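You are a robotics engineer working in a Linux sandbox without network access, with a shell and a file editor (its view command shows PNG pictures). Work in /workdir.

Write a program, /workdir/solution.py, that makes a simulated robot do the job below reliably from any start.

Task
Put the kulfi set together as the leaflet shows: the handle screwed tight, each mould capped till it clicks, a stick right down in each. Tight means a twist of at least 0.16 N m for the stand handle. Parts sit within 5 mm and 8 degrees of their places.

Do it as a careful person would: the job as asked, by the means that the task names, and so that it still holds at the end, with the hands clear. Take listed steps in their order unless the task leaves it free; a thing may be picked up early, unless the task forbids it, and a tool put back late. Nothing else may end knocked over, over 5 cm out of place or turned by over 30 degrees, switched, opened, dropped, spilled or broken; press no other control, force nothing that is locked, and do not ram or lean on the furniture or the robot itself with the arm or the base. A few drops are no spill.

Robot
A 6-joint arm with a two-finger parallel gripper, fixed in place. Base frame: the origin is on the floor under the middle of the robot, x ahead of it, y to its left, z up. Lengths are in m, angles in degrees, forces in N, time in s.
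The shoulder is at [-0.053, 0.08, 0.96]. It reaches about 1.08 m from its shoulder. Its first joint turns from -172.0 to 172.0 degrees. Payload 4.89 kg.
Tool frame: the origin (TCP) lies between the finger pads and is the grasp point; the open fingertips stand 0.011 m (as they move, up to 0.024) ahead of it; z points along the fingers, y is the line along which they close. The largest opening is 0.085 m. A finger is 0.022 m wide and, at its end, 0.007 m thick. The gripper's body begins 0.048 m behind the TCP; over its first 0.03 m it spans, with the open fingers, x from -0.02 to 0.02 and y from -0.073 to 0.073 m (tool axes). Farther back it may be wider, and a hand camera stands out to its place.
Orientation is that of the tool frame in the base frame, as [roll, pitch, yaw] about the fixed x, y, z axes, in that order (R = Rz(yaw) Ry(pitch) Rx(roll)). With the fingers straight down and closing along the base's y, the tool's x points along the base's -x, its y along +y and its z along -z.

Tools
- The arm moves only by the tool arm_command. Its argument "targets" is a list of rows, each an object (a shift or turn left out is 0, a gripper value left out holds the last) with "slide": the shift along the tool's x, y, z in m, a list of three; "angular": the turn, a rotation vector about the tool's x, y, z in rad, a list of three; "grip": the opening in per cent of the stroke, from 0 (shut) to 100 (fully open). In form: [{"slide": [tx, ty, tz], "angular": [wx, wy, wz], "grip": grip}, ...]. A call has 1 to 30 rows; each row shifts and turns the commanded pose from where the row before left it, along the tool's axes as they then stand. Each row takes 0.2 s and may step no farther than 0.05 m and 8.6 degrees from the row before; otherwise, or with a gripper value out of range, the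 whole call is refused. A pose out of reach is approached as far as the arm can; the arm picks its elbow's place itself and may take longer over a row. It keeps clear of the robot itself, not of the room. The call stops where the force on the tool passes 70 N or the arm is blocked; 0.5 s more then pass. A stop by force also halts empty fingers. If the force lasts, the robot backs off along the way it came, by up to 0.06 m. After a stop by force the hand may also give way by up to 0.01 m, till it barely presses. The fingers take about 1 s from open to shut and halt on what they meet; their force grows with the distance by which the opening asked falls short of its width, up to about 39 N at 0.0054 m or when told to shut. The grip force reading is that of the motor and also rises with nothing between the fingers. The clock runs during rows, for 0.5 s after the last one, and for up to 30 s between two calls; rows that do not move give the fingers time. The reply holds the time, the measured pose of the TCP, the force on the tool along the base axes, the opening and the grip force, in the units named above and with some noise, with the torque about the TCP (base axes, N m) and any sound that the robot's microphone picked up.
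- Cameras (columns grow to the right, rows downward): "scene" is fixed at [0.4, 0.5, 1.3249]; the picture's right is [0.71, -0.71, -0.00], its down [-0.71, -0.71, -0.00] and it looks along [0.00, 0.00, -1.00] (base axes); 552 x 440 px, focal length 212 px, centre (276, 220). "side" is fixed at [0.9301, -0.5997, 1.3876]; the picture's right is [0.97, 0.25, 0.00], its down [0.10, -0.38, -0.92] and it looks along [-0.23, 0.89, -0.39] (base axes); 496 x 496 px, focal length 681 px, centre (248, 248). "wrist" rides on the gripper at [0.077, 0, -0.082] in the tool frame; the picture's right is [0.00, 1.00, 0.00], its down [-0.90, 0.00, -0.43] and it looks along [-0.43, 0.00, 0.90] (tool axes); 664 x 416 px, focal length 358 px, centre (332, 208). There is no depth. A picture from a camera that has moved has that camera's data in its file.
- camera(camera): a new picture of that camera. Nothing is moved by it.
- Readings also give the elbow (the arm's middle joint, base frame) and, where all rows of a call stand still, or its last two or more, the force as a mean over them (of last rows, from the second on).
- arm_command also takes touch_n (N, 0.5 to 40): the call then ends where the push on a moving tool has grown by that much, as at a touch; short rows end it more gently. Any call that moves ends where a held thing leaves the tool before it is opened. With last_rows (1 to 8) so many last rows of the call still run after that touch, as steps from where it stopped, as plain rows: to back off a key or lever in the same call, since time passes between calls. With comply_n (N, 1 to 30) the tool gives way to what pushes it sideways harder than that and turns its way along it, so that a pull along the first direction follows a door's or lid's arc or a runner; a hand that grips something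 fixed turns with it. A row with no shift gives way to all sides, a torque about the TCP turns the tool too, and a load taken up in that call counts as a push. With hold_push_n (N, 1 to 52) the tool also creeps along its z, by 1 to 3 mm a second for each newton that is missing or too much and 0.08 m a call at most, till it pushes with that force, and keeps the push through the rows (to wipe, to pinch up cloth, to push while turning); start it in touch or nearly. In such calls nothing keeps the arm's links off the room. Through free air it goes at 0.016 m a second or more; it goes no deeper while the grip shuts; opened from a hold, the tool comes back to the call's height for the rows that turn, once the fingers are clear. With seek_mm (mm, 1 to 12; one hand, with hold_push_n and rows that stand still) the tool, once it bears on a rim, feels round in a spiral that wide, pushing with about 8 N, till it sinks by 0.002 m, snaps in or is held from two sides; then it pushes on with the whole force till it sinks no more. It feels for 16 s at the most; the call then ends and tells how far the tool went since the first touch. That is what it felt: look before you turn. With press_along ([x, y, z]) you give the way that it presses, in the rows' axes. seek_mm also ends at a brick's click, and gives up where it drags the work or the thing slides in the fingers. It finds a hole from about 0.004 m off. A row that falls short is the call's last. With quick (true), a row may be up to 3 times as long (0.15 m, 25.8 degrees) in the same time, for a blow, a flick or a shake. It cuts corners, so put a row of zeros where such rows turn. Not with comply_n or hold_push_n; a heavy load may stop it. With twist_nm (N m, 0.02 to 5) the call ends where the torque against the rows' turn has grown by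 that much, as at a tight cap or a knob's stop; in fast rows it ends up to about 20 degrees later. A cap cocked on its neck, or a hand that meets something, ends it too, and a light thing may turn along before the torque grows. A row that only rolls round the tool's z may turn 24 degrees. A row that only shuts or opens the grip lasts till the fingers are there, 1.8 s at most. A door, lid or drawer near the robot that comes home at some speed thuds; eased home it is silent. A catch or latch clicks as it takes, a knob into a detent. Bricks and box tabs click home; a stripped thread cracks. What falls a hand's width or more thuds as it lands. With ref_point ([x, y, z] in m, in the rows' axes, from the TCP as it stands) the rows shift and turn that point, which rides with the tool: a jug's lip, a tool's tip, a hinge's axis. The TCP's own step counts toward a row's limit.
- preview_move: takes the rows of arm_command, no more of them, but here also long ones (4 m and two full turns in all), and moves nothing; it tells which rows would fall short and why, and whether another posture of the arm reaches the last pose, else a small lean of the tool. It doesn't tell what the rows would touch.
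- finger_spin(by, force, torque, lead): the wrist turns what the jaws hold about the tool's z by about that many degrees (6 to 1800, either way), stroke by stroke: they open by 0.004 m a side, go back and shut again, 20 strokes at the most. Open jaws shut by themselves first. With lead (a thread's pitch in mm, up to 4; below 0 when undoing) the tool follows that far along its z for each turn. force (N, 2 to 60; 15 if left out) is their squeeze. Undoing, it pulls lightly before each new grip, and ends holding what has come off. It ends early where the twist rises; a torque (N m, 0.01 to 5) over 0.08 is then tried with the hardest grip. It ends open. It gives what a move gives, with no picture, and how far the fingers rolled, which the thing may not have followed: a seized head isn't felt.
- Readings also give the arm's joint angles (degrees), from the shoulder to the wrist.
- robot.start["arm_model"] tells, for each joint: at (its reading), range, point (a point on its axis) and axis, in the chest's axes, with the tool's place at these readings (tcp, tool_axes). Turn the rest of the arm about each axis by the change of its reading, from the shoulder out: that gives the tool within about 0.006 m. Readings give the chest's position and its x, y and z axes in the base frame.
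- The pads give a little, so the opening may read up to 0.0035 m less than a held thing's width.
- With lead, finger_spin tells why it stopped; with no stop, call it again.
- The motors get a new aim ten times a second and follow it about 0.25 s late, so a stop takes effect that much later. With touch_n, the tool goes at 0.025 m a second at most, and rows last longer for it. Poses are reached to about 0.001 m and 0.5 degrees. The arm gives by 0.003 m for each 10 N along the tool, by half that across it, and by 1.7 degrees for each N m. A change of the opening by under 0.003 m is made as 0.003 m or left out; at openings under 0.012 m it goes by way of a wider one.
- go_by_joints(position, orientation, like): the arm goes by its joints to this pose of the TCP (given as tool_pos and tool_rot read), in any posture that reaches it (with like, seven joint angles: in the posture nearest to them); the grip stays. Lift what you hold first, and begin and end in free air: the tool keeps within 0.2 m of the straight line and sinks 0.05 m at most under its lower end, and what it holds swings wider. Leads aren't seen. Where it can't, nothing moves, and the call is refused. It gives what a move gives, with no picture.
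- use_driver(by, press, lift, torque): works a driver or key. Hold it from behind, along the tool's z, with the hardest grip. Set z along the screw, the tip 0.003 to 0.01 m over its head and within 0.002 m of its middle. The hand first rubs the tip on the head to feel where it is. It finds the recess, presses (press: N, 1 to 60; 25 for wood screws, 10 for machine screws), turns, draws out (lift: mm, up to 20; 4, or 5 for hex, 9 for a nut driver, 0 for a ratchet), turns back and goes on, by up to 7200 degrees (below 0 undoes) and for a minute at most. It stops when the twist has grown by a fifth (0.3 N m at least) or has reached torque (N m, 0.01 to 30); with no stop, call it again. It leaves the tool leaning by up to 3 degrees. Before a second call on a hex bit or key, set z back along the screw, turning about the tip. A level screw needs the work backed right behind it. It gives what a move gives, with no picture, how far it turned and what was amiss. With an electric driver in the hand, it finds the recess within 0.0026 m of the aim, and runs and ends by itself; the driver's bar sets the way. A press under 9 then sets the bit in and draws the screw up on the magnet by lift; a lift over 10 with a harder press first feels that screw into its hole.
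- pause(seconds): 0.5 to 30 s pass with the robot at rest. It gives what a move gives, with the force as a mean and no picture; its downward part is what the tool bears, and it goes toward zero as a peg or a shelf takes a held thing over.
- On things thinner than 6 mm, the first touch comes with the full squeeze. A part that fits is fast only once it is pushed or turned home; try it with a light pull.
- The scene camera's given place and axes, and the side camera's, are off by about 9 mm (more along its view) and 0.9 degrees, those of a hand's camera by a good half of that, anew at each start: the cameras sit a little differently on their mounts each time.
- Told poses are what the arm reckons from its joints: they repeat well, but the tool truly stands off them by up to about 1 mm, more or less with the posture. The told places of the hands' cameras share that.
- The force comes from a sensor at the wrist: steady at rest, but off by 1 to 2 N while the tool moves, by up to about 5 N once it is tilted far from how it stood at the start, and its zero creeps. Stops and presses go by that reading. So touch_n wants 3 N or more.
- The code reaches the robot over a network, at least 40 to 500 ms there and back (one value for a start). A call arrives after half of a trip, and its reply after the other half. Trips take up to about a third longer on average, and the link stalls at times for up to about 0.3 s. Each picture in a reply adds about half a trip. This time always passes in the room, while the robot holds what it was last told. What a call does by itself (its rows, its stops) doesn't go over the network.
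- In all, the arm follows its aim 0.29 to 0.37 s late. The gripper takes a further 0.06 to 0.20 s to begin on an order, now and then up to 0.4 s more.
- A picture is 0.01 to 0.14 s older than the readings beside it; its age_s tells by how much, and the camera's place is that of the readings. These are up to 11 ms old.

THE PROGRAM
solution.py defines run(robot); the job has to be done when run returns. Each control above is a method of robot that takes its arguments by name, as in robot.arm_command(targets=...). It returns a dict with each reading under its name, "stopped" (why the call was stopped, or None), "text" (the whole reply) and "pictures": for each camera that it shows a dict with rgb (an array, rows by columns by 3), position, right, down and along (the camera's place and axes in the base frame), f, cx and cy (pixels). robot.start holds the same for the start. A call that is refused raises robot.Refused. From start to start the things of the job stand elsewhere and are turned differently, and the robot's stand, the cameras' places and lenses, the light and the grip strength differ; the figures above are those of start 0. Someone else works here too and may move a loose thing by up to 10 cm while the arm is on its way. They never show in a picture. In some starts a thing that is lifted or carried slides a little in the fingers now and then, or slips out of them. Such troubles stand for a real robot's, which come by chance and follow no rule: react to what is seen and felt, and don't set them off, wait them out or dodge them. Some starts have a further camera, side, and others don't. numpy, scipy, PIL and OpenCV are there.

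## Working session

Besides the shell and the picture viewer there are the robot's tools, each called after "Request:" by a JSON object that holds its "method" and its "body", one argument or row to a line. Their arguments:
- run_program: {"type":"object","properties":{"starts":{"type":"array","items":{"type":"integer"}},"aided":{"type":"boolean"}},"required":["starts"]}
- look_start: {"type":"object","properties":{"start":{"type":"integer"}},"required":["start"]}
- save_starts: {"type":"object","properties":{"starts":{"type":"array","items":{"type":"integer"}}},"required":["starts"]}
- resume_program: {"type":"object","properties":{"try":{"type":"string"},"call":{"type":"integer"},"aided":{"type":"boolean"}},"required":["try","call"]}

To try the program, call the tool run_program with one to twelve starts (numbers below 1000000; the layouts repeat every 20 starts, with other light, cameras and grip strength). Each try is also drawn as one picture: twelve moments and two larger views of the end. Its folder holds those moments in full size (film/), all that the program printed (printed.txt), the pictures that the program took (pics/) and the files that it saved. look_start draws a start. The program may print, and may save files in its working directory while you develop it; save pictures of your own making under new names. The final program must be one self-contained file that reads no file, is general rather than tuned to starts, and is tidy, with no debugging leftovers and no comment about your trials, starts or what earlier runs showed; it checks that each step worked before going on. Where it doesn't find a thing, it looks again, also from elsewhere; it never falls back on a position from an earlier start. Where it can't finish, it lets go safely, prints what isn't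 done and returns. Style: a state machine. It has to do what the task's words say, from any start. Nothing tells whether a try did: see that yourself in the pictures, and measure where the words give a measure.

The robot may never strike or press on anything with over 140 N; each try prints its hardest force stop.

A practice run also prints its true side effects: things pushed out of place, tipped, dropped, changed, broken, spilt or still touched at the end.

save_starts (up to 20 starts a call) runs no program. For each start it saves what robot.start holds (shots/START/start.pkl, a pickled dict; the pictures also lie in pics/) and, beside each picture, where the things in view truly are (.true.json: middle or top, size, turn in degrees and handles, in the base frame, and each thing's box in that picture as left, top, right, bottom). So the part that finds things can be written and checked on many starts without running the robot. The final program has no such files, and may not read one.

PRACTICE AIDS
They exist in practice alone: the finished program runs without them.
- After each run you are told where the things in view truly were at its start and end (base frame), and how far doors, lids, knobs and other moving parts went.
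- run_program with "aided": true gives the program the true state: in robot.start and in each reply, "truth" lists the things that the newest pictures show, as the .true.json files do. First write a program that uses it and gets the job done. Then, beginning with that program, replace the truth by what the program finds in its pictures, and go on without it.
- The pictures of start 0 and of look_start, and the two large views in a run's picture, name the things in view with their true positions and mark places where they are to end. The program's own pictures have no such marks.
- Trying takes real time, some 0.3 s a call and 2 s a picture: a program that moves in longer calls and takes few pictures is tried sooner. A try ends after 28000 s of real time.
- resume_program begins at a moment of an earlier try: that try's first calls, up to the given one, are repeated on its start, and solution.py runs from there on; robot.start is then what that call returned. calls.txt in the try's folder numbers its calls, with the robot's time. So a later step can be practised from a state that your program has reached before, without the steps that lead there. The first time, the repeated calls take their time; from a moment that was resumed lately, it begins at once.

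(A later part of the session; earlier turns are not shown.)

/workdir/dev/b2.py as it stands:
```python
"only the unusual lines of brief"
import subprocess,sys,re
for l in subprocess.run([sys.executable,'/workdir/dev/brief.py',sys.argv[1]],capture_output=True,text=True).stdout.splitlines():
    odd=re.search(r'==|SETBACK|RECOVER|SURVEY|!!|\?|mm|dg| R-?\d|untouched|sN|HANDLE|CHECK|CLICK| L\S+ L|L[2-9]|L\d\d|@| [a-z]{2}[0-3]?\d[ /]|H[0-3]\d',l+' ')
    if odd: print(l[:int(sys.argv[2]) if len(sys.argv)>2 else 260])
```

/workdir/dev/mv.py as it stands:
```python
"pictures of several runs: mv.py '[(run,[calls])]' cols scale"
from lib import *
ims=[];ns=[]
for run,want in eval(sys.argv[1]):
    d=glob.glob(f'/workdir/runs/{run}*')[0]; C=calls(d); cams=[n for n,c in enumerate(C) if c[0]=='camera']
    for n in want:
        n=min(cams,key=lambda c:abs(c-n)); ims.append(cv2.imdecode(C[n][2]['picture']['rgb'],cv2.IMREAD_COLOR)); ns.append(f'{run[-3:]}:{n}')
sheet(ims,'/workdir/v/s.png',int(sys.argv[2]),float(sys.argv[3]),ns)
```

View /workdir/v/s.png

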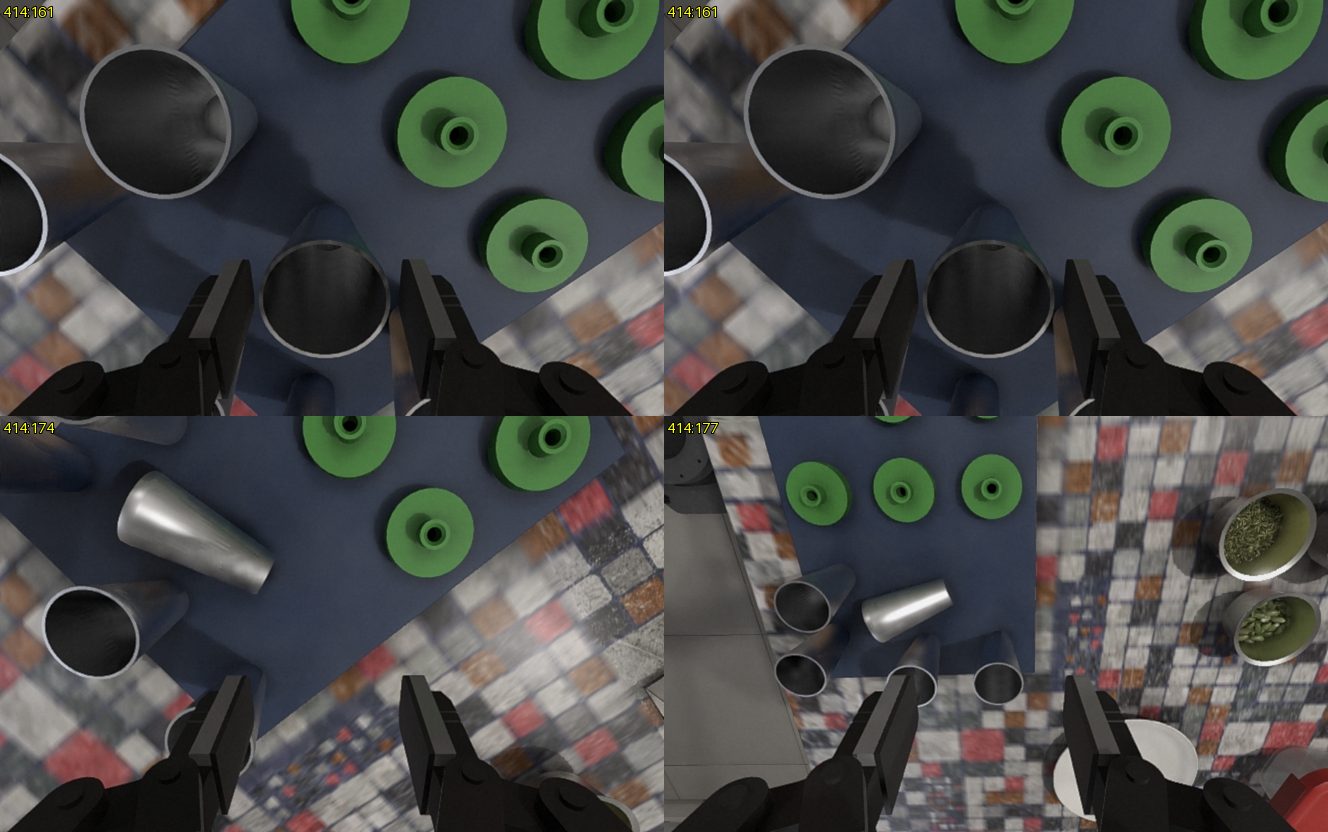

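Request:
{"method": "run_program", "body": {
  "starts": [410,411,412,415,416]
}}

```text
start 410: the program ran to its end; ended at 886 s after 417 calls; force stops 0; side effects: none; picture: runs/028_start410/film.png
truly, at the start (base frame, m): kulfi stand middle [0.474, 0.617, 0.796], turned 109.0 degrees; mould plate middle [0.123, 0.888, 0.787], turned -154.0 degrees; kulfi mould middle [0.652, 0.299, 0.805], turned -48.0 degrees; bamboo stick middle [0.185, 0.694, 0.83], turned -44.0 degrees; kulfi mould middle [0.705, 0.347, 0.805], turned -48.0 degrees; bamboo stick middle [0.213, 0.722, 0.83], turned -44.0 degrees; kulfi mould middle [0.759, 0.395, 0.805], turned -48.0 degrees; bamboo stick middle [0.241, 0.751, 0.83], turned -44.0 degrees; kulfi mould middle [0.721, 0.232, 0.805], turned 114.0 degrees; bamboo stick middle [0.212, 0.667, 0.83], turned -44.0 degrees; kulfi mould middle [0.755, 0.292, 0.805], turned -48.0 degrees; bamboo stick middle [0.24, 0.696, 0.83], turned -44.0 degrees; kulfi mould middle [0.83, 0.352, 0.805], turned 173.0 degrees; bamboo stick middle [0.268, 0.724, 0.83], turned -44.0 degrees; stand handle middle [0.354, 0.777, 0.778], turned -42.0 degrees; mould cap middle [0.553, 0.409, 0.779], turned -48.0 degrees
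truly, at the end (base frame, m): kulfi stand middle [0.476, 0.616, 0.796], turned 109.0 degrees; mould plate middle [0.476, 0.616, 0.811], turned 108.0 degrees; kulfi mould middle [0.54, 0.602, 0.804], turned 69.0 degrees; bamboo stick middle [0.431, 0.566, 0.834], turned -67.0 degrees; kulfi mould middle [0.519, 0.666, 0.804], turned -43.0 degrees; bamboo stick middle [0.496, 0.552, 0.833], turned -50.0 degrees; kulfi mould middle [0.454, 0.678, 0.804], turned -95.0 degrees; bamboo stick middle [0.411, 0.629, 0.833], turned -74.0 degrees; kulfi mould middle [0.431, 0.566, 0.804], turned 155.0 degrees; bamboo stick middle [0.54, 0.602, 0.833], turned -108.0 degrees; kulfi mould middle [0.41, 0.629, 0.804], turned -36.0 degrees; bamboo stick middle [0.454, 0.677, 0.833], turned -44.0 degrees; kulfi mould middle [0.496, 0.553, 0.804], turned -135.0 degrees; bamboo stick middle [0.518, 0.666, 0.833], turned -61.0 degrees; stand handle middle [0.476, 0.616, 0.87], turned -145.0 degrees; mould cap middle [0.54, 0.602, 0.845], turned -44.0 degrees
The kulfi set is put together.

start 411: the program ran to its end; ended at 798 s after 427 calls; force stops 0; side effects: none; picture: runs/028_start411/film.png
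truly, at the start (base frame, m): kulfi stand middle [0.52, 0.577, 0.796], turned 60.0 degrees; mould plate middle [0.228, 0.815, 0.787], turned -50.0 degrees; kulfi mould middle [0.669, 0.251, 0.805], turned -44.0 degrees; bamboo stick middle [0.233, 0.646, 0.83], turned -44.0 degrees; kulfi mould middle [0.728, 0.31, 0.805], turned 153.0 degrees; bamboo stick middle [0.261, 0.675, 0.83], turned -44.0 degrees; kulfi mould middle [0.768, 0.356, 0.805], turned -44.0 degrees; bamboo stick middle [0.289, 0.704, 0.83], turned -44.0 degrees; kulfi mould middle [0.722, 0.2, 0.805], turned -44.0 degrees; bamboo stick middle [0.261, 0.619, 0.83], turned -44.0 degrees; kulfi mould middle [0.772, 0.252, 0.805], turned -44.0 degrees; bamboo stick middle [0.289, 0.648, 0.83], turned -44.0 degrees; kulfi mould middle [0.895, 0.272, 0.776], turned 40.0 degrees; bamboo stick middle [0.316, 0.677, 0.83], turned -44.0 degrees; stand handle middle [0.343, 0.719, 0.781], turned -32.0 degrees; mould cap middle [0.562, 0.354, 0.779], turned -44.0 degrees
truly, at the end (base frame, m): kulfi stand middle [0.52, 0.578, 0.796], turned 60.0 degrees; mould plate middle [0.52, 0.578, 0.811], turned -58.0 degrees; kulfi mould middle [0.485, 0.632, 0.804], turned -65.0 degrees; bamboo stick middle [0.49, 0.519, 0.833], turned -72.0 degrees; kulfi mould middle [0.585, 0.579, 0.804], turned -61.0 degrees; bamboo stick middle [0.453, 0.576, 0.833], turned -61.0 degrees; kulfi mould middle [0.55, 0.635, 0.804], turned -49.0 degrees; bamboo stick middle [0.555, 0.52, 0.833], turned -31.0 degrees; kulfi mould middle [0.454, 0.575, 0.804], turned -15.0 degrees; bamboo stick middle [0.485, 0.632, 0.833], turned -71.0 degrees; kulfi mould middle [0.555, 0.52, 0.804], turned 7.0 degrees; bamboo stick middle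 [0.584, 0.579, 0.833], turned -66.0 degrees; kulfi mould middle [0.49, 0.519, 0.804], turned 47.0 degrees; bamboo stick middle [0.549, 0.635, 0.834], turned -63.0 degrees; stand handle middle [0.52, 0.578, 0.87], turned -96.0 degrees; mould cap middle [0.485, 0.632, 0.845], turned 7.0 degrees
cap: the cap is not where it was
The kulfi set is put together.

start 412: the program ran to its end; ended at 951 s after 472 calls; force stops 0; side effects: none; picture: runs/028_start412/film.png
truly, at the start (base frame, m): kulfi stand middle [0.421, 0.739, 0.796], turned 45.0 degrees; mould plate middle [0.073, 0.944, 0.786], turned 167.0 degrees; kulfi mould middle [0.581, 0.362, 0.805], turned 31.0 degrees; bamboo stick middle [0.177, 0.79, 0.83], turned -47.0 degrees; kulfi mould middle [0.641, 0.448, 0.805], turned -45.0 degrees; bamboo stick middle [0.206, 0.817, 0.83], turned -47.0 degrees; kulfi mould middle [0.703, 0.522, 0.805], turned 39.0 degrees; bamboo stick middle [0.236, 0.844, 0.83], turned -47.0 degrees; kulfi mould middle [0.683, 0.275, 0.776], turned 34.0 degrees; bamboo stick middle [0.203, 0.762, 0.83], turned -47.0 degrees; kulfi mould middle [0.765, 0.36, 0.776], turned -156.0 degrees; bamboo stick middle [0.232, 0.789, 0.83], turned -47.0 degrees; kulfi mould middle [0.759, 0.478, 0.805], turned -53.0 degrees; bamboo stick middle [0.261, 0.816, 0.83], turned -47.0 degrees; stand handle middle [0.273, 0.9, 0.781], turned -76.0 degrees; mould cap middle [0.468, 0.485, 0.779], turned -110.0 degrees
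truly, at the end (base frame, m): kulfi stand middle [0.421, 0.739, 0.796], turned 45.0 degrees; mould plate middle [0.421, 0.739, 0.811], turned 104.0 degrees; kulfi mould middle [0.484, 0.721, 0.804], turned 51.0 degrees; bamboo stick middle [0.373, 0.692, 0.833], turned -62.0 degrees; kulfi mould middle [0.405, 0.803, 0.804], turned 65.0 degrees; bamboo stick middle [0.438, 0.676, 0.833], turned -46.0 degrees; kulfi mould middle [0.468, 0.784, 0.804], turned 101.0 degrees; bamboo stick middle [0.483, 0.721, 0.834], turned -92.0 degrees; kulfi mould middle [0.357, 0.756, 0.804], turned 170.0 degrees; bamboo stick middle [0.357, 0.757, 0.833], turned -115.0 degrees; kulfi mould middle [0.438, 0.676, 0.804], turned -115.0 degrees; bamboo stick middle [0.404, 0.803, 0.833], turned -44.0 degrees; kulfi mould middle [0.374, 0.692, 0.804], turned -34.0 degrees; bamboo stick middle [0.468, 0.784, 0.833], turned -50.0 degrees; stand handle middle [0.421, 0.739, 0.87], turned -54.0 degrees; mould cap middle [0.484, 0.721, 0.845], turned -135.0 degrees
The kulfi set is put together.

start 415: the program ran to its end; ended at 872 s after 466 calls; force stops 0; side effects: none; picture: runs/028_start415/film.png
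truly, at the start (base frame, m): kulfi stand middle [0.57, 0.613, 0.796], turned 46.0 degrees; mould plate middle [0.263, 0.935, 0.785], turned -138.0 degrees; kulfi mould middle [0.733, 0.308, 0.805], turned -48.0 degrees; bamboo stick middle [0.33, 0.734, 0.83], turned -46.0 degrees; kulfi mould middle [0.787, 0.356, 0.805], turned -48.0 degrees; bamboo stick middle [0.358, 0.762, 0.83], turned -46.0 degrees; kulfi mould middle [0.859, 0.433, 0.805], turned 143.0 degrees; bamboo stick middle [0.387, 0.79, 0.83], turned -46.0 degrees; kulfi mould middle [0.79, 0.222, 0.805], turned -176.0 degrees; bamboo stick middle [0.356, 0.707, 0.83], turned -46.0 degrees; kulfi mould middle [0.871, 0.306, 0.805], turned 17.0 degrees; bamboo stick middle [0.385, 0.735, 0.83], turned -46.0 degrees; kulfi mould middle [0.968, 0.377, 0.776], turned -84.0 degrees; bamboo stick middle [0.413, 0.763, 0.83], turned -46.0 degrees; stand handle middle [0.485, 0.783, 0.776], turned -8.0 degrees; mould cap middle [0.599, 0.391, 0.777], turned 139.0 degrees
truly, at the end (base frame, m): kulfi stand middle [0.57, 0.613, 0.796], turned 46.0 degrees; mould plate middle [0.569, 0.613, 0.811], turned 164.0 degrees; kulfi mould middle [0.633, 0.595, 0.804], turned -12.0 degrees; bamboo stick middle [0.522, 0.567, 0.833], turned -68.0 degrees; kulfi mould middle [0.616, 0.659, 0.804], turned -57.0 degrees; bamboo stick middle [0.587, 0.549, 0.833], turned -48.0 degrees; kulfi mould middle [0.552, 0.676, 0.804], turned 100.0 degrees; bamboo stick middle [0.505, 0.631, 0.833], turned -54.0 degrees; kulfi mould middle [0.522, 0.566, 0.804], turned -140.0 degrees; bamboo stick middle [0.632, 0.595, 0.834], turned -117.0 degrees; kulfi mould middle [0.505, 0.63, 0.804], turned 31.0 degrees; bamboo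 stick middle [0.552, 0.676, 0.833], turned -43.0 degrees; kulfi mould middle [0.586, 0.549, 0.804], turned -18.0 degrees; bamboo stick middle [0.615, 0.659, 0.834], turned -67.0 degrees; stand handle middle [0.57, 0.613, 0.87], turned 121.0 degrees; mould cap middle [0.633, 0.595, 0.845], turned 123.0 degrees
The kulfi set is put together.

start 416: the program ran to its end; ended at 877 s after 469 calls; force stops 0; side effects: none; picture: runs/028_start416/film.png
truly, at the start (base frame, m): kulfi stand middle [0.584, 0.679, 0.796], turned -32.0 degrees; mould plate middle [0.312, 0.904, 0.787], turned -59.0 degrees; kulfi mould middle [0.749, 0.312, 0.805], turned -46.0 degrees; bamboo stick middle [0.337, 0.707, 0.83], turned -47.0 degrees; kulfi mould middle [0.801, 0.363, 0.805], turned -46.0 degrees; bamboo stick middle [0.367, 0.734, 0.83], turned -47.0 degrees; kulfi mould middle [0.852, 0.413, 0.805], turned -46.0 degrees; bamboo stick middle [0.396, 0.761, 0.83], turned -47.0 degrees; kulfi mould middle [0.779, 0.248, 0.805], turned 161.0 degrees; bamboo stick middle [0.363, 0.679, 0.83], turned -47.0 degrees; kulfi mould middle [0.858, 0.321, 0.805], turned -149.0 degrees; bamboo stick middle [0.392, 0.706, 0.83], turned -47.0 degrees; kulfi mould middle [0.904, 0.36, 0.805], turned -46.0 degrees; bamboo stick middle [0.422, 0.734, 0.83], turned -47.0 degrees; stand handle middle [0.432, 0.794, 0.781], turned -29.0 degrees; mould cap middle [0.591, 0.431, 0.776], turned 11.0 degrees
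truly, at the end (base frame, m): kulfi stand middle [0.585, 0.679, 0.796], turned -32.0 degrees; mould plate middle [0.585, 0.68, 0.811], turned -94.0 degrees; kulfi mould middle [0.53, 0.716, 0.804], turned -18.0 degrees; bamboo stick middle [0.524, 0.648, 0.833], turned -63.0 degrees; kulfi mould middle [0.58, 0.613, 0.804], turned -13.0 degrees; bamboo stick middle [0.579, 0.613, 0.833], turned -69.0 degrees; kulfi mould middle [0.588, 0.744, 0.804], turned 8.0 degrees; bamboo stick middle [0.638, 0.642, 0.833], turned -108.0 degrees; kulfi mould middle [0.642, 0.708, 0.804], turned -160.0 degrees; bamboo stick middle [0.529, 0.716, 0.833], turned -116.0 degrees; kulfi mould middle [0.638, 0.642, 0.804], turned -159.0 degrees; bamboo stick middle [0.642, 0.708, 0.833], turned -65.0 degrees; kulfi mould middle [0.525, 0.649, 0.804], turned 133.0 degrees; bamboo stick middle [0.587, 0.744, 0.833], turned -18.0 degrees; stand handle middle [0.585, 0.679, 0.87], turned -64.0 degrees; mould cap middle [0.638, 0.642, 0.845], turned 30.0 degrees
mould: the mould is not where it was
The kulfi set is put together.
```

```bash
cd /workdir/dev; python b2.py 028 230
```

```text
== 028_start410
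0 SURVEY h0.7600 [stand 1:28] pl3/5 [plate 1:29] [handle 1:18@82] [mould 6:27,27,26,24,23,23] [cap 6:19,18,18,18,17,16] [stick 6:22,21,17,12,12,10]
66 HANDLE ha49 c3.4 s0 w10 p70 t13>70 ha52 ha48 H44 pl71 L7.7 L0.1 ha48
256 CAP c0.8 s4 w16 p0 t1>0 ca72 ca64 H56 mo79 L6.1 L0.8 snap28 ca65
407 CHECK
== 028_start411
0 SURVEY h0.7606 [stand 1:26] pl4/2 [plate 1:33] [handle 1:13@88] [mould 6:24,23,21,21,21,9@84] [cap 6:17,17,16,15,15,13] [stick 6:20,15,14,11,10,8]
62 HANDLE ha46/3 c4.1 s0 w10 p75 t22>75 ha51 ha45 H53 pl66 L0.1 ha55
185 MOULD c1.9 s3 w42 p0 t0>0 mo74 mo67 H75/4mm/3dg pl60 L0.7 mo78
240 CAP c0.8 s2 w16 p0 t2>0 ca7/3 <SETBACK the cap is not where it was>
243 RECOVER ca16/3 ca21/5 [cap 1:18]
307 CAP c0.8 s4 w16 p0 t2>0 ca72 ca62 H58 mo72/2 L2.1 snap21 ca66
417 CHECK
== 028_start412
0 SURVEY h0.7593 [stand 1:21] pl3/2 [plate 1:20] [handle 1:18@87] [mould 6:18,17,17,15,10@85,9@85] [cap 6:17,15,15,15,14,14] [stick 6:20,18,14,10,9,8]
69 HANDLE ha43/4 c7.8 sN w28 p100 t14>12 ha44 ha41 H54 L2.1 pl68 ca68 ca65 ha13/4 [handle 1:10@88]
99 HANDLE ha41 c2.7 s0 w10 p50 t36>50 ha40 ha39 H49 pl66 L-0.7 ha53
311 CAP c0.8 s4 w16 p0 t3>0 ca68 ca66 H52 mo67 L6.8 L0.5 snap27 ca57
332 CAP c0.8 s0 w16 p0 t2>0 ca69 ca65 H59 mo68 L6.0 snap-0 L-0.7 ca59
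462 CHECK
== 028_start415
0 SURVEY h0.7601 [stand 1:16] pl3/4 [plate 1:19] [handle 1:7@95] [mould 6:8,8,8,7,6,2@83] [cap 6:13,11,11,10,9,9] [stick 6:14,14,14,13,10,8]
45 PLATE pl61 c2.2 s0 w32 p20 t16>20 pl70 pl61 H54/2mm st62 L-0.1 pl61
68 HANDLE ha39/2 c3.4 s0 w10 p50 t45>50 ha38 ha44 H51 pl65 L0.2 ha45
106 MOULD mo54/2 c10.8 sN w42 p115 t31>31 mo36 mo41 H47 L-0.4 pl60 ca58 ca59 ca58 ca56 mo13 mo17/7 mo19/2 mo11 mo14/2 [mould 1:7@84]
276 CAP ca61 c0.9 s1 w16 p0 t16>0 ca63 ca57 H51 mo63 L2.1 snap25 ca50
390 STICK c0.8 s1 w7 p0 t0>0 st42 st49 H68/5mm ca57 L84.6 L83.4 H70/10mm/6dg ca56 L-2.3 st55
457 CHECK ca49/3 ca54/3 ca55/3 ca47/2 ca52/3 st72/3 st74/3 st73/2
== 028_start416
0 SURVEY h0.7579 [stand 1:24] pl4 [plate 1:28] [handle 1:12@89,0@88] [mould 6:21,20,20,20,18,14] [cap 6:18,15,15,14,13,13] [stick 6:15,13,13,12,10,9]
61 HANDLE ha43/5 c10.7 sN w22 p115 t28>27 ha47 ha42 H51 L-0.9 pl60 ca64 ca66 ha17 [handle 1:18@87]
91 HANDLE ha50 c2.7 s0 w10 p45 t42>45 ha49/2 ha37 H50 pl62 L5.8 L-0.2 ha52
191 MOULD c3.6 s1 w42 p15 t15>15 mo10/6 <SETBACK the mould is not where it was>
195 RECOVER [mould 1:12@84]
458 CHECK
```

```bash
cd /workdir/dev; export OMP_NUM_THREADS=1; awk '/^17[0-9] /{f=1} f' ../runs/028_start416/log.txt | head -48 | grep -v "^   # \(offer\|held\|reached\)" | cut -c1-150; python mv.py "[('028_start416',[179,181,195,198])]" 2 1
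```

```text
170 camera 
   # refit plate 0 1 0.6238045543274487 [ 0.297 -0.253 -0.131] [ 0.075 -0.016 -0.101]
171 arm_command 2  [0.529, 0.7172, 0.8913] j6 39.9 F [0.3, 0.2, 0.2] Mz 0.0 g 0.0415 39.0 t 432.6  
172 arm_command 12 {'touch_n': 5.0} [0.529, 0.7172, 0.8466] j6 39.9 F [0.2, 0.3, 0.6] Mz -0.01 g 0.0415 39.7 t 435.4 stopped in row 11: the force on t
   # lowered mould 5.0 True [0.347 0.684 0.287]
173 arm_command 1  [0.529, 0.7173, 0.8466] j6 39.9 F [0.0, -0.1, 0.0] Mz 0.01 g 0.052 0.0 t 436.6  
174 arm_command 4  [0.5242, 0.7163, 0.891] j6 40.1 F [-0.2, -0.2, -0.4] Mz -0.02 g 0.052 0.1 t 438.1  
175 camera 
   # refit mould 3 1 0.8110104722917683 [0.515 0.529 0.211] [-0.023 -0.052 -0.   ]
   # STATE MOULD
   # way mould [0.859 0.323 0.803] cost 3.1823248931089188 slot 0 width 0.042 pitch 4.999999999999992 tilts [4.837890955037622, 4.999999999999992]
176 arm_command 3  [0.5245, 0.7153, 0.952] j6 40.1 F [-0.1, -0.2, -0.1] Mz -0.02 g 0.052 0.0 t 440.4  
177 arm_command 15  [0.8548, 0.321, 0.9495] j6 0.8 F [-0.1, -0.1, 0.0] Mz -0.01 g 0.052 0.1 t 444.2  
178 arm_command 4  [0.854, 0.3217, 0.8895] j6 0.9 F [0.1, -0.1, 0.3] Mz 0.02 g 0.052 0.2 t 445.7  
179 camera 
   # refit mould None 1 0.7879550089688817 [ 0.472 -0.7    0.286] [-0.011 -0.653 -0.001]
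180 arm_command 10 {'touch_n': 4} [0.8577, 0.3223, 0.8474] j6 1.0 F [0.2, -0.1, 0.4] Mz 0.01 g 0.052 0.0 t 448.7  
181 camera 
   # refit mould None 1 0.7180024175396883 [-0.456 -0.114  0.002] [-0.026  0.381  0.002]
182 arm_command 1  [0.8576, 0.3223, 0.8476] j6 1.0 F [-0.1, -0.3, 0.1] Mz 0.01 g 0.0408 39.2 t 450.8  
183 arm_command 3  [0.8572, 0.3222, 0.8674] j6 1.0 F [0.5, -0.2, -0.5] Mz -0.01 g 0.0408 39.2 t 452.2  
184 arm_command 2  [0.858, 0.3226, 0.9053] j6 1.0 F [0.1, -0.3, -0.4] Mz -0.01 g 0.0408 38.8 t 453.4  
185 arm_command 11  [0.6392, 0.6449, 0.9053] j6 37.2 F [0.6, -0.1, -0.5] Mz -0.01 g 0.0408 39.1 t 456.3  
186 camera 
   # refit plate 0 1 0.542445135960707 [-0.525 -0.143  0.007] [0.031 0.033 0.195]
187 arm_command 2  [0.6391, 0.6439, 0.8916] j6 37.3 F [0.1, 0.3, -0.4] Mz -0.02 g 0.0408 39.3 t 457.8  
188 arm_command 12 {'touch_n': 5.0} [0.6395, 0.6443, 0.8465] j6 37.3 F [0.5, -0.2, 0.1] Mz -0.01 g 0.0408 38.7 t 460.7 stopped in row 12: the force on
   # lowered mould 5.0 True [0.829 0.53  0.347]
189 arm_command 1  [0.6395, 0.6443, 0.8465] j6 37.3 F [0.2, -0.3, -0.1] Mz 0.01 g 0.0513 0.0 t 461.8  
190 arm_command 4  [0.6352, 0.6437, 0.8914] j6 37.5 F [0.5, 0.1, -0.2] Mz 0.0 g 0.0513 0.0 t 463.3  
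191 camera 
   # refit mould 0 1 0.7705789411904226 [ 0.567 -0.042  0.186] [ 0.037 -0.061  0.   ]
   # STATE MOULD
   # way mould [0.904 0.362 0.803] cost 3.5764024903943614 slot 1 width 0.042 pitch 15.000000000000018 tilts [14.628052883822459, 14.999999999999996]
192 arm_command 2  [0.6353, 0.6438, 0.9218] j6 37.5 F [0.3, -0.1, -0.4] Mz 0.01 g 0.0513 0.0 t 465.2  
193 arm_command 11  [0.8919, 0.3595, 0.9215] j6 3.0 F [0.6, 0.0, -0.4] Mz -0.01 g 0.0513 0.0 t 468.1  
194 arm_command 3  [0.8915, 0.3601, 0.8907] j6 3.1 F [0.7, -0.2, -0.4] Mz 0.05 g 0.0513 0.0 t 469.4  
195 camera 
   # refit mould None 1 0.1028194253350178 [ 3.127 -5.518  0.079] [ 0.718  0.371 -0.008]
   # SETBACK the mould is not where it was
   # STATE RECOVER
196 arm_command 4  [0.8916, 0.3601, 1.0002] j6 3.1 F [0.6, -0.1, -0.8] Mz 0.0 g 0.0513 0.1 t 471.2  
197 arm_command 10  [0.8598, 0.3669, 0.9997] j6 71.0 F [0.4, -0.5, -0.3] Mz 0.01 g 0.0513 0.0 t 473.9  
```

View /workdir/v/s.png

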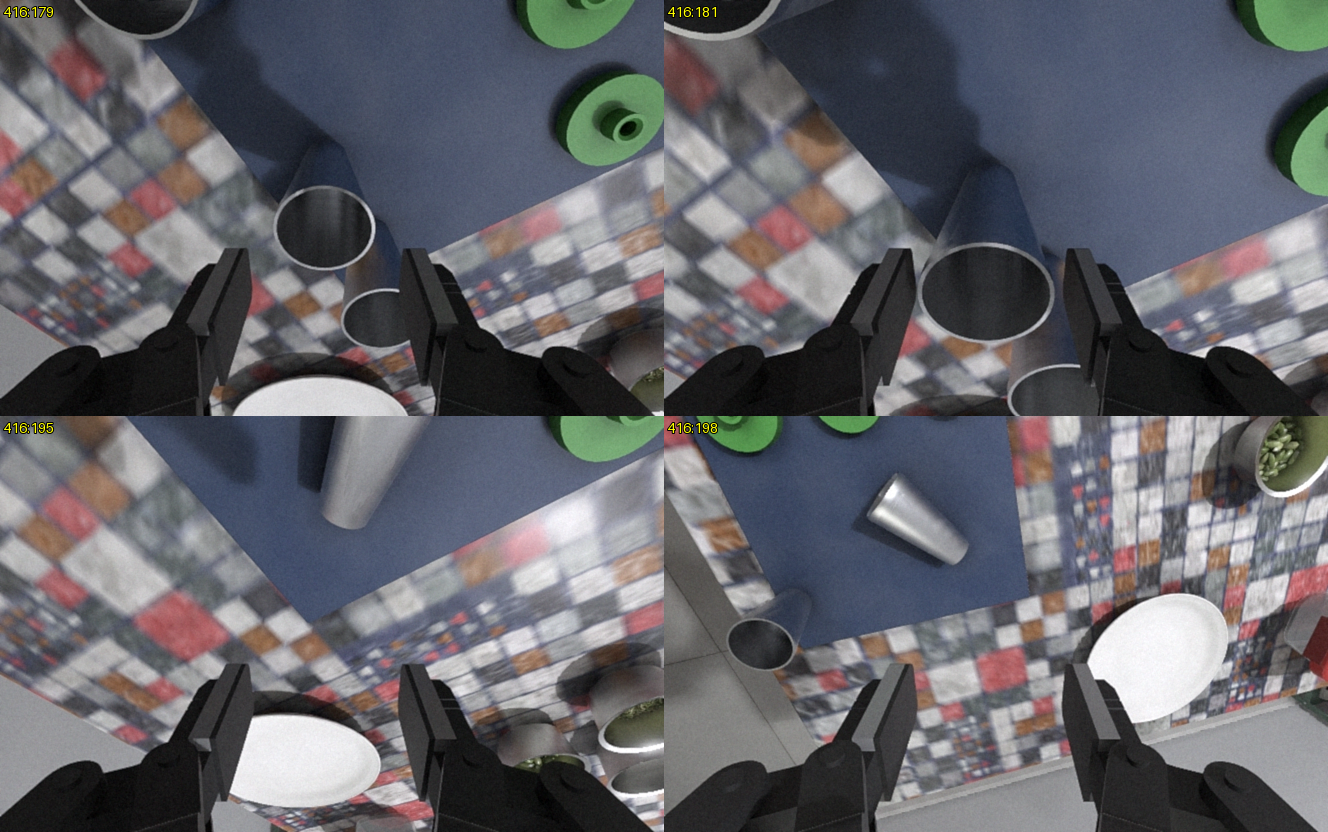

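Request:
{"method": "run_program", "body": {
  "starts": [400,402,404,405,406]
}}

```text
start 400: the program ran to its end; ended at 900 s after 471 calls; force stops 0; side effects: none; picture: runs/029_start400/film.png
truly, at the start (base frame, m): kulfi stand middle [0.581, 0.657, 0.796], turned 31.0 degrees; mould plate middle [0.219, 0.871, 0.784], turned 56.0 degrees; kulfi mould middle [0.706, 0.271, 0.805], turned -44.0 degrees; bamboo stick middle [0.305, 0.684, 0.83], turned -46.0 degrees; kulfi mould middle [0.755, 0.323, 0.805], turned -44.0 degrees; bamboo stick middle [0.334, 0.712, 0.83], turned -46.0 degrees; kulfi mould middle [0.824, 0.371, 0.805], turned -160.0 degrees; bamboo stick middle [0.363, 0.74, 0.83], turned -46.0 degrees; kulfi mould middle [0.759, 0.22, 0.805], turned -44.0 degrees; bamboo stick middle [0.332, 0.657, 0.83], turned -46.0 degrees; kulfi mould middle [0.816, 0.249, 0.805], turned 42.0 degrees; bamboo stick middle [0.36, 0.685, 0.83], turned -46.0 degrees; kulfi mould middle [0.935, 0.359, 0.776], turned 139.0 degrees; bamboo stick middle [0.389, 0.713, 0.83], turned -46.0 degrees; stand handle middle [0.403, 0.8, 0.781], turned 5.0 degrees; mould cap middle [0.599, 0.374, 0.779], turned -44.0 degrees
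truly, at the end (base frame, m): kulfi stand middle [0.581, 0.657, 0.796], turned 31.0 degrees; mould plate middle [0.581, 0.656, 0.811], turned -29.0 degrees; kulfi mould middle [0.524, 0.687, 0.804], turned -37.0 degrees; bamboo stick middle [0.523, 0.621, 0.833], turned -64.0 degrees; kulfi mould middle [0.638, 0.689, 0.804], turned -60.0 degrees; bamboo stick middle [0.581, 0.589, 0.833], turned -64.0 degrees; kulfi mould middle [0.581, 0.723, 0.804], turned -123.0 degrees; bamboo stick middle [0.638, 0.624, 0.833], turned -94.0 degrees; kulfi mould middle [0.524, 0.621, 0.804], turned -21.0 degrees; bamboo stick middle [0.524, 0.687, 0.833], turned -135.0 degrees; kulfi mould middle [0.638, 0.624, 0.804], turned 66.0 degrees; bamboo stick middle [0.58, 0.722, 0.834], turned -27.0 degrees; kulfi mould middle [0.581, 0.589, 0.804], turned -81.0 degrees; bamboo stick middle [0.637, 0.688, 0.833], turned -65.0 degrees; stand handle middle [0.581, 0.657, 0.87], turned -18.0 degrees; mould cap middle [0.638, 0.624, 0.845], turned -62.0 degrees
cap: the cap slipped out of the fingers
The kulfi set is put together.

start 402: the program ran to its end; ended at 821 s after 450 calls; force stops 0; side effects: none; picture: runs/029_start402/film.png
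truly, at the start (base frame, m): kulfi stand middle [0.494, 0.773, 0.796], turned -140.0 degrees; mould plate middle [0.117, 0.976, 0.784], turned -178.0 degrees; kulfi mould middle [0.614, 0.416, 0.805], turned -115.0 degrees; bamboo stick middle [0.221, 0.808, 0.83], turned -47.0 degrees; kulfi mould middle [0.689, 0.489, 0.805], turned -46.0 degrees; bamboo stick middle [0.25, 0.835, 0.83], turned -47.0 degrees; kulfi mould middle [0.741, 0.54, 0.805], turned -46.0 degrees; bamboo stick middle [0.279, 0.862, 0.83], turned -47.0 degrees; kulfi mould middle [0.689, 0.386, 0.805], turned -46.0 degrees; bamboo stick middle [0.247, 0.78, 0.83], turned -47.0 degrees; kulfi mould middle [0.741, 0.436, 0.805], turned -46.0 degrees; bamboo stick middle [0.276, 0.807, 0.83], turned -47.0 degrees; kulfi mould middle [0.833, 0.489, 0.805], turned -130.0 degrees; bamboo stick middle [0.305, 0.834, 0.83], turned -47.0 degrees; stand handle middle [0.374, 0.921, 0.778], turned 108.0 degrees; mould cap middle [0.499, 0.519, 0.778], turned 28.0 degrees
truly, at the end (base frame, m): kulfi stand middle [0.483, 0.753, 0.796], turned -139.0 degrees; mould plate middle [0.484, 0.753, 0.811], turned 101.0 degrees; kulfi mould middle [0.421, 0.774, 0.804], turned -115.0 degrees; bamboo stick middle [0.434, 0.707, 0.833], turned -65.0 degrees; kulfi mould middle [0.497, 0.687, 0.804], turned 9.0 degrees; bamboo stick middle [0.497, 0.688, 0.833], turned -65.0 degrees; kulfi mould middle [0.471, 0.816, 0.804], turned -87.0 degrees; bamboo stick middle [0.546, 0.73, 0.834], turned -15.0 degrees; kulfi mould middle [0.532, 0.797, 0.804], turned -4.0 degrees; bamboo stick middle [0.421, 0.774, 0.833], turned -108.0 degrees; kulfi mould middle [0.546, 0.731, 0.804], turned -47.0 degrees;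 bamboo stick middle [0.471, 0.815, 0.833], turned -47.0 degrees; kulfi mould middle [0.434, 0.708, 0.804], turned -53.0 degrees; bamboo stick middle [0.532, 0.796, 0.834], turned -53.0 degrees; stand handle middle [0.483, 0.753, 0.87], turned -154.0 degrees; mould cap middle [0.546, 0.731, 0.845], turned -74.0 degrees
The kulfi set is put together.

start 404: the program ran to its end; ended at 844 s after 422 calls; force stops 0; side effects: none; picture: runs/029_start404/film.png
truly, at the start (base frame, m): kulfi stand middle [0.385, 0.591, 0.796], turned 13.0 degrees; mould plate middle [0.167, 0.881, 0.787], turned -80.0 degrees; kulfi mould middle [0.544, 0.287, 0.805], turned -48.0 degrees; bamboo stick middle [0.154, 0.669, 0.83], turned -46.0 degrees; kulfi mould middle [0.598, 0.335, 0.805], turned -48.0 degrees; bamboo stick middle [0.183, 0.696, 0.83], turned -46.0 degrees; kulfi mould middle [0.661, 0.404, 0.805], turned -27.0 degrees; bamboo stick middle [0.212, 0.724, 0.83], turned -46.0 degrees; kulfi mould middle [0.567, 0.225, 0.805], turned -28.0 degrees; bamboo stick middle [0.18, 0.641, 0.83], turned -46.0 degrees; kulfi mould middle [0.741, 0.26, 0.777], turned -122.0 degrees; bamboo stick middle [0.209, 0.669, 0.83], turned -46.0 degrees; kulfi mould middle [0.732, 0.332, 0.805], turned 59.0 degrees; bamboo stick middle [0.238, 0.696, 0.83], turned -46.0 degrees; stand handle middle [0.282, 0.764, 0.818], turned -46.0 degrees; mould cap middle [0.445, 0.397, 0.779], turned -48.0 degrees
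truly, at the end (base frame, m): kulfi stand middle [0.385, 0.591, 0.796], turned 13.0 degrees; mould plate middle [0.385, 0.592, 0.811], turned -108.0 degrees; kulfi mould middle [0.339, 0.64, 0.804], turned -66.0 degrees; bamboo stick middle [0.363, 0.528, 0.833], turned -62.0 degrees; kulfi mould middle [0.406, 0.654, 0.804], turned -41.0 degrees; bamboo stick middle [0.318, 0.577, 0.833], turned -56.0 degrees; kulfi mould middle [0.448, 0.607, 0.804], turned 101.0 degrees; bamboo stick middle [0.428, 0.543, 0.833], turned -28.0 degrees; kulfi mould middle [0.429, 0.543, 0.804], turned 49.0 degrees; bamboo stick middle [0.34, 0.64, 0.833], turned -63.0 degrees; kulfi mould middle [0.319, 0.577, 0.804], turned -37.0 degrees; bamboo stick middle [0.448, 0.607, 0.833], turned -62.0 degrees; kulfi mould middle [0.364, 0.528, 0.804], turned 86.0 degrees; bamboo stick middle [0.405, 0.655, 0.833], turned -57.0 degrees; stand handle middle [0.385, 0.591, 0.87], turned -66.0 degrees; mould cap middle [0.339, 0.64, 0.845], turned 14.0 degrees
handle: the handle slipped out of the fingers
The kulfi set is put together.

start 405: the program ran to its end; ended at 1156 s after 580 calls; force stops 0; side effects: none; picture: runs/029_start405/film.png
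truly, at the start (base frame, m): kulfi stand middle [0.392, 0.742, 0.796], turned -34.0 degrees; mould plate middle [-0.023, 0.965, 0.781], turned 120.0 degrees; kulfi mould middle [0.537, 0.37, 0.805], turned -162.0 degrees; bamboo stick middle [0.099, 0.779, 0.83], turned -45.0 degrees; kulfi mould middle [0.58, 0.474, 0.805], turned -40.0 degrees; bamboo stick middle [0.127, 0.808, 0.83], turned -45.0 degrees; kulfi mould middle [0.626, 0.529, 0.805], turned -40.0 degrees; bamboo stick middle [0.156, 0.836, 0.83], turned -45.0 degrees; kulfi mould middle [0.612, 0.348, 0.805], turned 56.0 degrees; bamboo stick middle [0.126, 0.752, 0.83], turned -45.0 degrees; kulfi mould middle [0.636, 0.427, 0.805], turned -40.0 degrees; bamboo stick middle [0.154, 0.781, 0.83], turned -45.0 degrees; kulfi mould middle [0.67, 0.486, 0.805], turned 45.0 degrees; bamboo stick middle [0.183, 0.809, 0.83], turned -45.0 degrees; stand handle middle [0.209, 0.943, 0.778], turned -33.0 degrees; mould cap middle [0.377, 0.506, 0.777], turned 61.0 degrees
truly, at the end (base frame, m): kulfi stand middle [0.392, 0.742, 0.796], turned -34.0 degrees; mould plate middle [0.391, 0.742, 0.811], turned 87.0 degrees; kulfi mould middle [0.445, 0.706, 0.804], turned -82.0 degrees; bamboo stick middle [0.387, 0.675, 0.833], turned -66.0 degrees; kulfi mould middle [0.45, 0.771, 0.804], turned -60.0 degrees; bamboo stick middle [0.331, 0.712, 0.833], turned -61.0 degrees; kulfi mould middle [0.394, 0.807, 0.804], turned -91.0 degrees; bamboo stick middle [0.337, 0.778, 0.833], turned -96.0 degrees; kulfi mould middle [0.388, 0.676, 0.804], turned 66.0 degrees; bamboo stick middle [0.445, 0.707, 0.834], turned -143.0 degrees; kulfi mould middle [0.331, 0.713, 0.804], turned 6.0 degrees; bamboo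 stick middle [0.45, 0.771, 0.833], turned -49.0 degrees; kulfi mould middle [0.337, 0.778, 0.804], turned 24.0 degrees; bamboo stick middle [0.394, 0.807, 0.833], turned -67.0 degrees; stand handle middle [0.392, 0.742, 0.87], turned -159.0 degrees; mould cap middle [0.337, 0.778, 0.845], turned 152.0 degrees
handle: nothing bore the handle where it should rest
handle: nothing bore the handle where it should rest
handle: the handle is not where it was
The kulfi set is put together.

start 406: the program ran to its end; ended at 962 s after 508 calls; force stops 0; side effects: none; picture: runs/029_start406/film.png
truly, at the start (base frame, m): kulfi stand middle [0.475, 0.659, 0.796], turned -31.0 degrees; mould plate middle [0.121, 0.926, 0.787], turned -158.0 degrees; kulfi mould middle [0.639, 0.349, 0.805], turned 173.0 degrees; bamboo stick middle [0.213, 0.767, 0.83], turned -45.0 degrees; kulfi mould middle [0.713, 0.38, 0.805], turned -46.0 degrees; bamboo stick middle [0.241, 0.795, 0.83], turned -45.0 degrees; kulfi mould middle [0.74, 0.477, 0.805], turned 172.0 degrees; bamboo stick middle [0.269, 0.823, 0.83], turned -45.0 degrees; kulfi mould middle [0.678, 0.262, 0.805], turned -6.0 degrees; bamboo stick middle [0.24, 0.74, 0.83], turned -45.0 degrees; kulfi mould middle [0.816, 0.329, 0.777], turned 73.0 degrees; bamboo stick middle [0.268, 0.768, 0.83], turned -45.0 degrees; kulfi mould middle [0.78, 0.411, 0.805], turned -45.0 degrees; bamboo stick middle [0.296, 0.797, 0.83], turned -45.0 degrees; stand handle middle [0.345, 0.838, 0.781], turned 80.0 degrees; mould cap middle [0.521, 0.466, 0.779], turned -45.0 degrees
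truly, at the end (base frame, m): kulfi stand middle [0.475, 0.659, 0.796], turned -31.0 degrees; mould plate middle [0.475, 0.659, 0.811], turned 150.0 degrees; kulfi mould middle [0.475, 0.724, 0.804], turned 114.0 degrees; bamboo stick middle [0.475, 0.593, 0.833], turned -61.0 degrees; kulfi mould middle [0.531, 0.625, 0.804], turned 46.0 degrees; bamboo stick middle [0.416, 0.624, 0.834], turned -78.0 degrees; kulfi mould middle [0.531, 0.692, 0.804], turned -177.0 degrees; bamboo stick middle [0.417, 0.692, 0.833], turned -83.0 degrees; kulfi mould middle [0.475, 0.593, 0.804], turned 3.0 degrees; bamboo stick middle [0.53, 0.625, 0.834], turned -130.0 degrees; kulfi mould middle [0.417, 0.625, 0.804], turned 155.0 degrees; bamboo stick middle [0.474, 0.723, 0.834], turned -53.0 degrees; kulfi mould middle [0.418, 0.692, 0.804], turned -31.0 degrees; bamboo stick middle [0.531, 0.691, 0.833], turned -63.0 degrees; stand handle middle [0.475, 0.659, 0.87], turned -105.0 degrees; mould cap middle [0.531, 0.625, 0.845], turned -67.0 degrees
handle: the handle is not where it was
mould: the mould slipped out of the fingers
stick: the stick slipped out of the fingers
stick: the stick slipped out of the fingers
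The kulfi set is put together.
```

```bash
cd /workdir/dev; python b2.py 029 230
```

```text
== 029_start400
0 SURVEY h0.7594 [stand 1:23] pl4/4 [plate 1:31] [handle 1:13@88] [mould 6:25,25,24,23,22,11@83] [cap 6:17,16,15,15,14,13] [stick 6:21,18,17,15,13,10]
67 HANDLE ha43/6 c2.8 s0 w28 p50 t38>50 ha43 ha47 H58 pl73 L0.3 ha59
102 MOULD mo60/2 c8.3 sN w42 p110 t25>26 mo50 mo61 H55 L0.0 pl61 ca73 ca67 ca65 ca61 ca66 mo13/6 mo17 mo26 mo20/3 mo13 mo11/3 [mould 1:12@84]
253 CAP c0.9 s3 w16 p5 t6>5 ca68 ca59 !!261:ed in row 5: the held thing left the tool; the commanded pose is now the measured one thud <SETBACK the cap slipped out of the fingers>
261 RECOVER ca20/4 ca20/3 [cap 1:20]
269 CAP c1.1 s3 w16 p5 t4>5 ca72 ca60 H60 mo68 L2.7 snap23 ca60/2
290 CAP c0.8 s1 w16 p0 t0>0 ca69 ca56 H57 mo69 L2.5 snap24 ca60
415 STICK c0.8 s4 w7 p0 t0>0 st48 st52 H70/2mm ca61 L1.0 st68
461 CHECK st71/2 st64/3
== 029_start402
0 SURVEY h0.7604 [stand 1:22] pl4/3 [plate 1:22] [handle 1:14@82] [mould 6:21,19,19,18,17,16] [cap 6:17,15,14,13,12,10] [stick 6:20,18,16,15,12,12]
88 HANDLE ha45/4 c2.6 s0 w28 p60 t22>60 ha44 ha45 H53 pl68 L-0.1 ha54
439 CHECK
== 029_start404
0 SURVEY h0.7597 [stand 1:28] pl4 [plate 1:36] [handle 1:26] [mould 6:33,32,31,31,26,17@84] [cap 6:26,24,23,23,22,22] [stick 6:24,22,17,17,15,13]
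44 PLATE c1.2 s0 w32 p5 t5>5 pl73 pl66 H66/7dg st78 L0.0 pl70
62 HANDLE c0.8 s0 w28 p0 t0>0 ha57 ha56 !!69:topped in row 3: the held thing left the tool; the commanded pose is now the measured one  <SETBACK the handle slipped out of the fingers>
69 RECOVER ha20 [handle 1:23]
77 HANDLE c0.8 s0 w28 p5 t5>5 ha58 ha58 H57 pl71 L0.1 ha59
190 MOULD c1.9 s5 w42 p0 t0>0 mo81 mo71 H83/2mm pl65 L0.8 mo84
281 CAP c0.8 s4 w16 p0 t1>0 ca77 ca68 H67 mo80 L6.3 L0.9 snap22 ca71
351 STICK c0.8 s3 w7 p0 t0>0 st54 st58 H83/3mm ca67 L-0.5 st69
413 CHECK
== 029_start405
0 SURVEY h0.7590 [stand 1:30] pl5 [plate 1:] [handle 1:] [mould 6:34,33,31,30,30,28] [cap 6:26,25,24,23,23,22] [stick 6:23,21,17,15,12,10] pl5 [plate^ 1:] [handle^ 1:0@97] [plate 1:] [plate^ 1:]
54 SURVEY ha29 pl5 [plate 1:29]
135 HANDLE ha26/2 c3.2 s0 w28 p45 t52>45 ha22/2 ha20/4 H28/3mm/2dg pl75 L-8.5untouched L-8.3untouched <SETBACK nothing bore the handle where it should rest>
155 RECOVER H20
170 HANDLE ha25 c3.2 s0 w28 p50 t47>50 ha19/3 ha25/5 H29 pl73 L-8.5untouched L-8.3untouched <SETBACK nothing bore the handle where it should rest>
190 RECOVER H18
205 HANDLE ha27 c4.5 s0 w10 p45 t52>45 ha18 <SETBACK the handle is not where it was>
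215 RECOVER [handle 1:22@82]
224 HANDLE ha55 c6.7 s0 w28 p85 t13>85 ha51 ha48 H48 ? L0.6 ha45
570 CHECK
== 029_start406
0 SURVEY h0.7588 [stand 1:17] pl3/2 [plate 1:25] [handle 1:7@88] [mould 6:16,15,14,13,13,6@84] [cap 6:14,12,11,11,11,10] [stick 6:15,13,13,13,13,12]
63 HANDLE ha8/4 <SETBACK the handle is not where it was>
68 RECOVER st40 [handle 1:12@87,1@88]
76 HANDLE ha42 c2.8 s0 w10 p45 t43>45 ha46 ha46 H55 pl67 L0.3 ha50
111 MOULD mo50 c3.8 s4 w42 p70 t16>70 mo54 mo58 !!125:topped in row 4: the held thing left the tool; the commanded pose is now the measured one  <SETBACK the mould slipped out of the fingers>
125 RECOVER [mould 1:9@85]
133 MOULD mo48/2 c3.3 s4 w42 p65 t18>65 mo52 mo52 H60 pl66 L-0.3 mo33 mo72/2
423 STICK c0.8 s5 w7 p0 t0>0 st58 st55 !!432:ed in row 7: the held thing left the tool; the commanded pose is now the measured one thud <SETBACK the stick slipped out of the fingers>
432 RECOVER st13 st21 [stick 1:24@90,13@90,6@90,6@91,3@90,0@90]
440 STICK st65 c10.4 sN w7 p115 t26>25 st65 st65/2 !!455:d in row 25: the held thing left the tool; the commanded pose is now the measured one thud <SETBACK the stick slipped out of the fingers>
455 RECOVER [stick 1:23@90,9@90,7@90,5@89]
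462 STICK st63 c3.5 s4 w7 p65 t24>65 st71 st74 H71 ? L0.8 st55/2
499 CHECK
```

```bash
cd /workdir/dev; export OMP_NUM_THREADS=1; grep -E "busy|search (handle|plate)|STATE|way handle" ../runs/029_start405/log.txt | head -24 | cut -c1-220; grep busy ../runs/027_start409/log.txt; python mv.py "[('029_start405',[47,50,138,141,147,151])]" 3 0.8
```

```text
   # STATE SURVEY
   # busy [106.271  88.19   70.227  52.227  34.255  16.269  -1.73 ] [18.909 27.999 42.214 44.802 56.975 20.392 20.493]
   # search plate 1 []
   # search handle 1 []
   # search plate^ 1 []
   # search handle^ 1 [(0.0, 97, array([0.145, 0.978, 0.788]))]
   # search plate 1 []
   # search plate^ 1 []
   # STATE SURVEY
   # busy [106.201  88.203  70.197  52.184  34.227  16.228  -1.779] [19.108 27.36  35.314 40.658 53.204 22.769 15.329]
   # search plate 1 [(0.29, 8, array([-0.024,  0.965,  0.781]))]
   # STATE PLATE
   # STATE HANDLE
   # way handle [0.145 0.978 0.788] cost 3.181126173286999 slot 0 width 0.027600000000000003 pitch 45.00000000000001 tilts [51.85498940419912, 45.00000000000001]
   # STATE RECOVER
   # STATE HANDLE
   # way handle [0.145 0.978 0.789] cost 3.227059390756448 slot 0 width 0.027600000000000003 pitch 50.00000000000001 tilts [47.025559725970915, 50.00000000000001]
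   # STATE RECOVER
   # STATE HANDLE
   # way handle [0.145 0.979 0.789] cost 4.463584407914995 slot 0 width 0.0096 pitch 45.00000000000001 tilts [52.05970729139558, 45.000000000000014]
   # STATE RECOVER
   # search handle 1 [(0.22, 82, array([0.21 , 0.945, 0.776]))]
   # STATE HANDLE
   # way handle [0.209 0.945 0.777] cost 6.721442242520613 slot 0 width 0.027600000000000003 pitch 84.99999999999999 tilts [12.7276652366219, 85.0]
   # busy [98.881 80.835 62.856 44.867 26.852  8.852 -9.141] [ 5.475  8.203  9.107  9.658 13.202  5.652  3.744]
   # busy [98.937 80.867 62.971 44.923 26.976  8.899 -9.087] [ 5.343  8.493  9.47   9.02  12.379  5.685  3.612]
```

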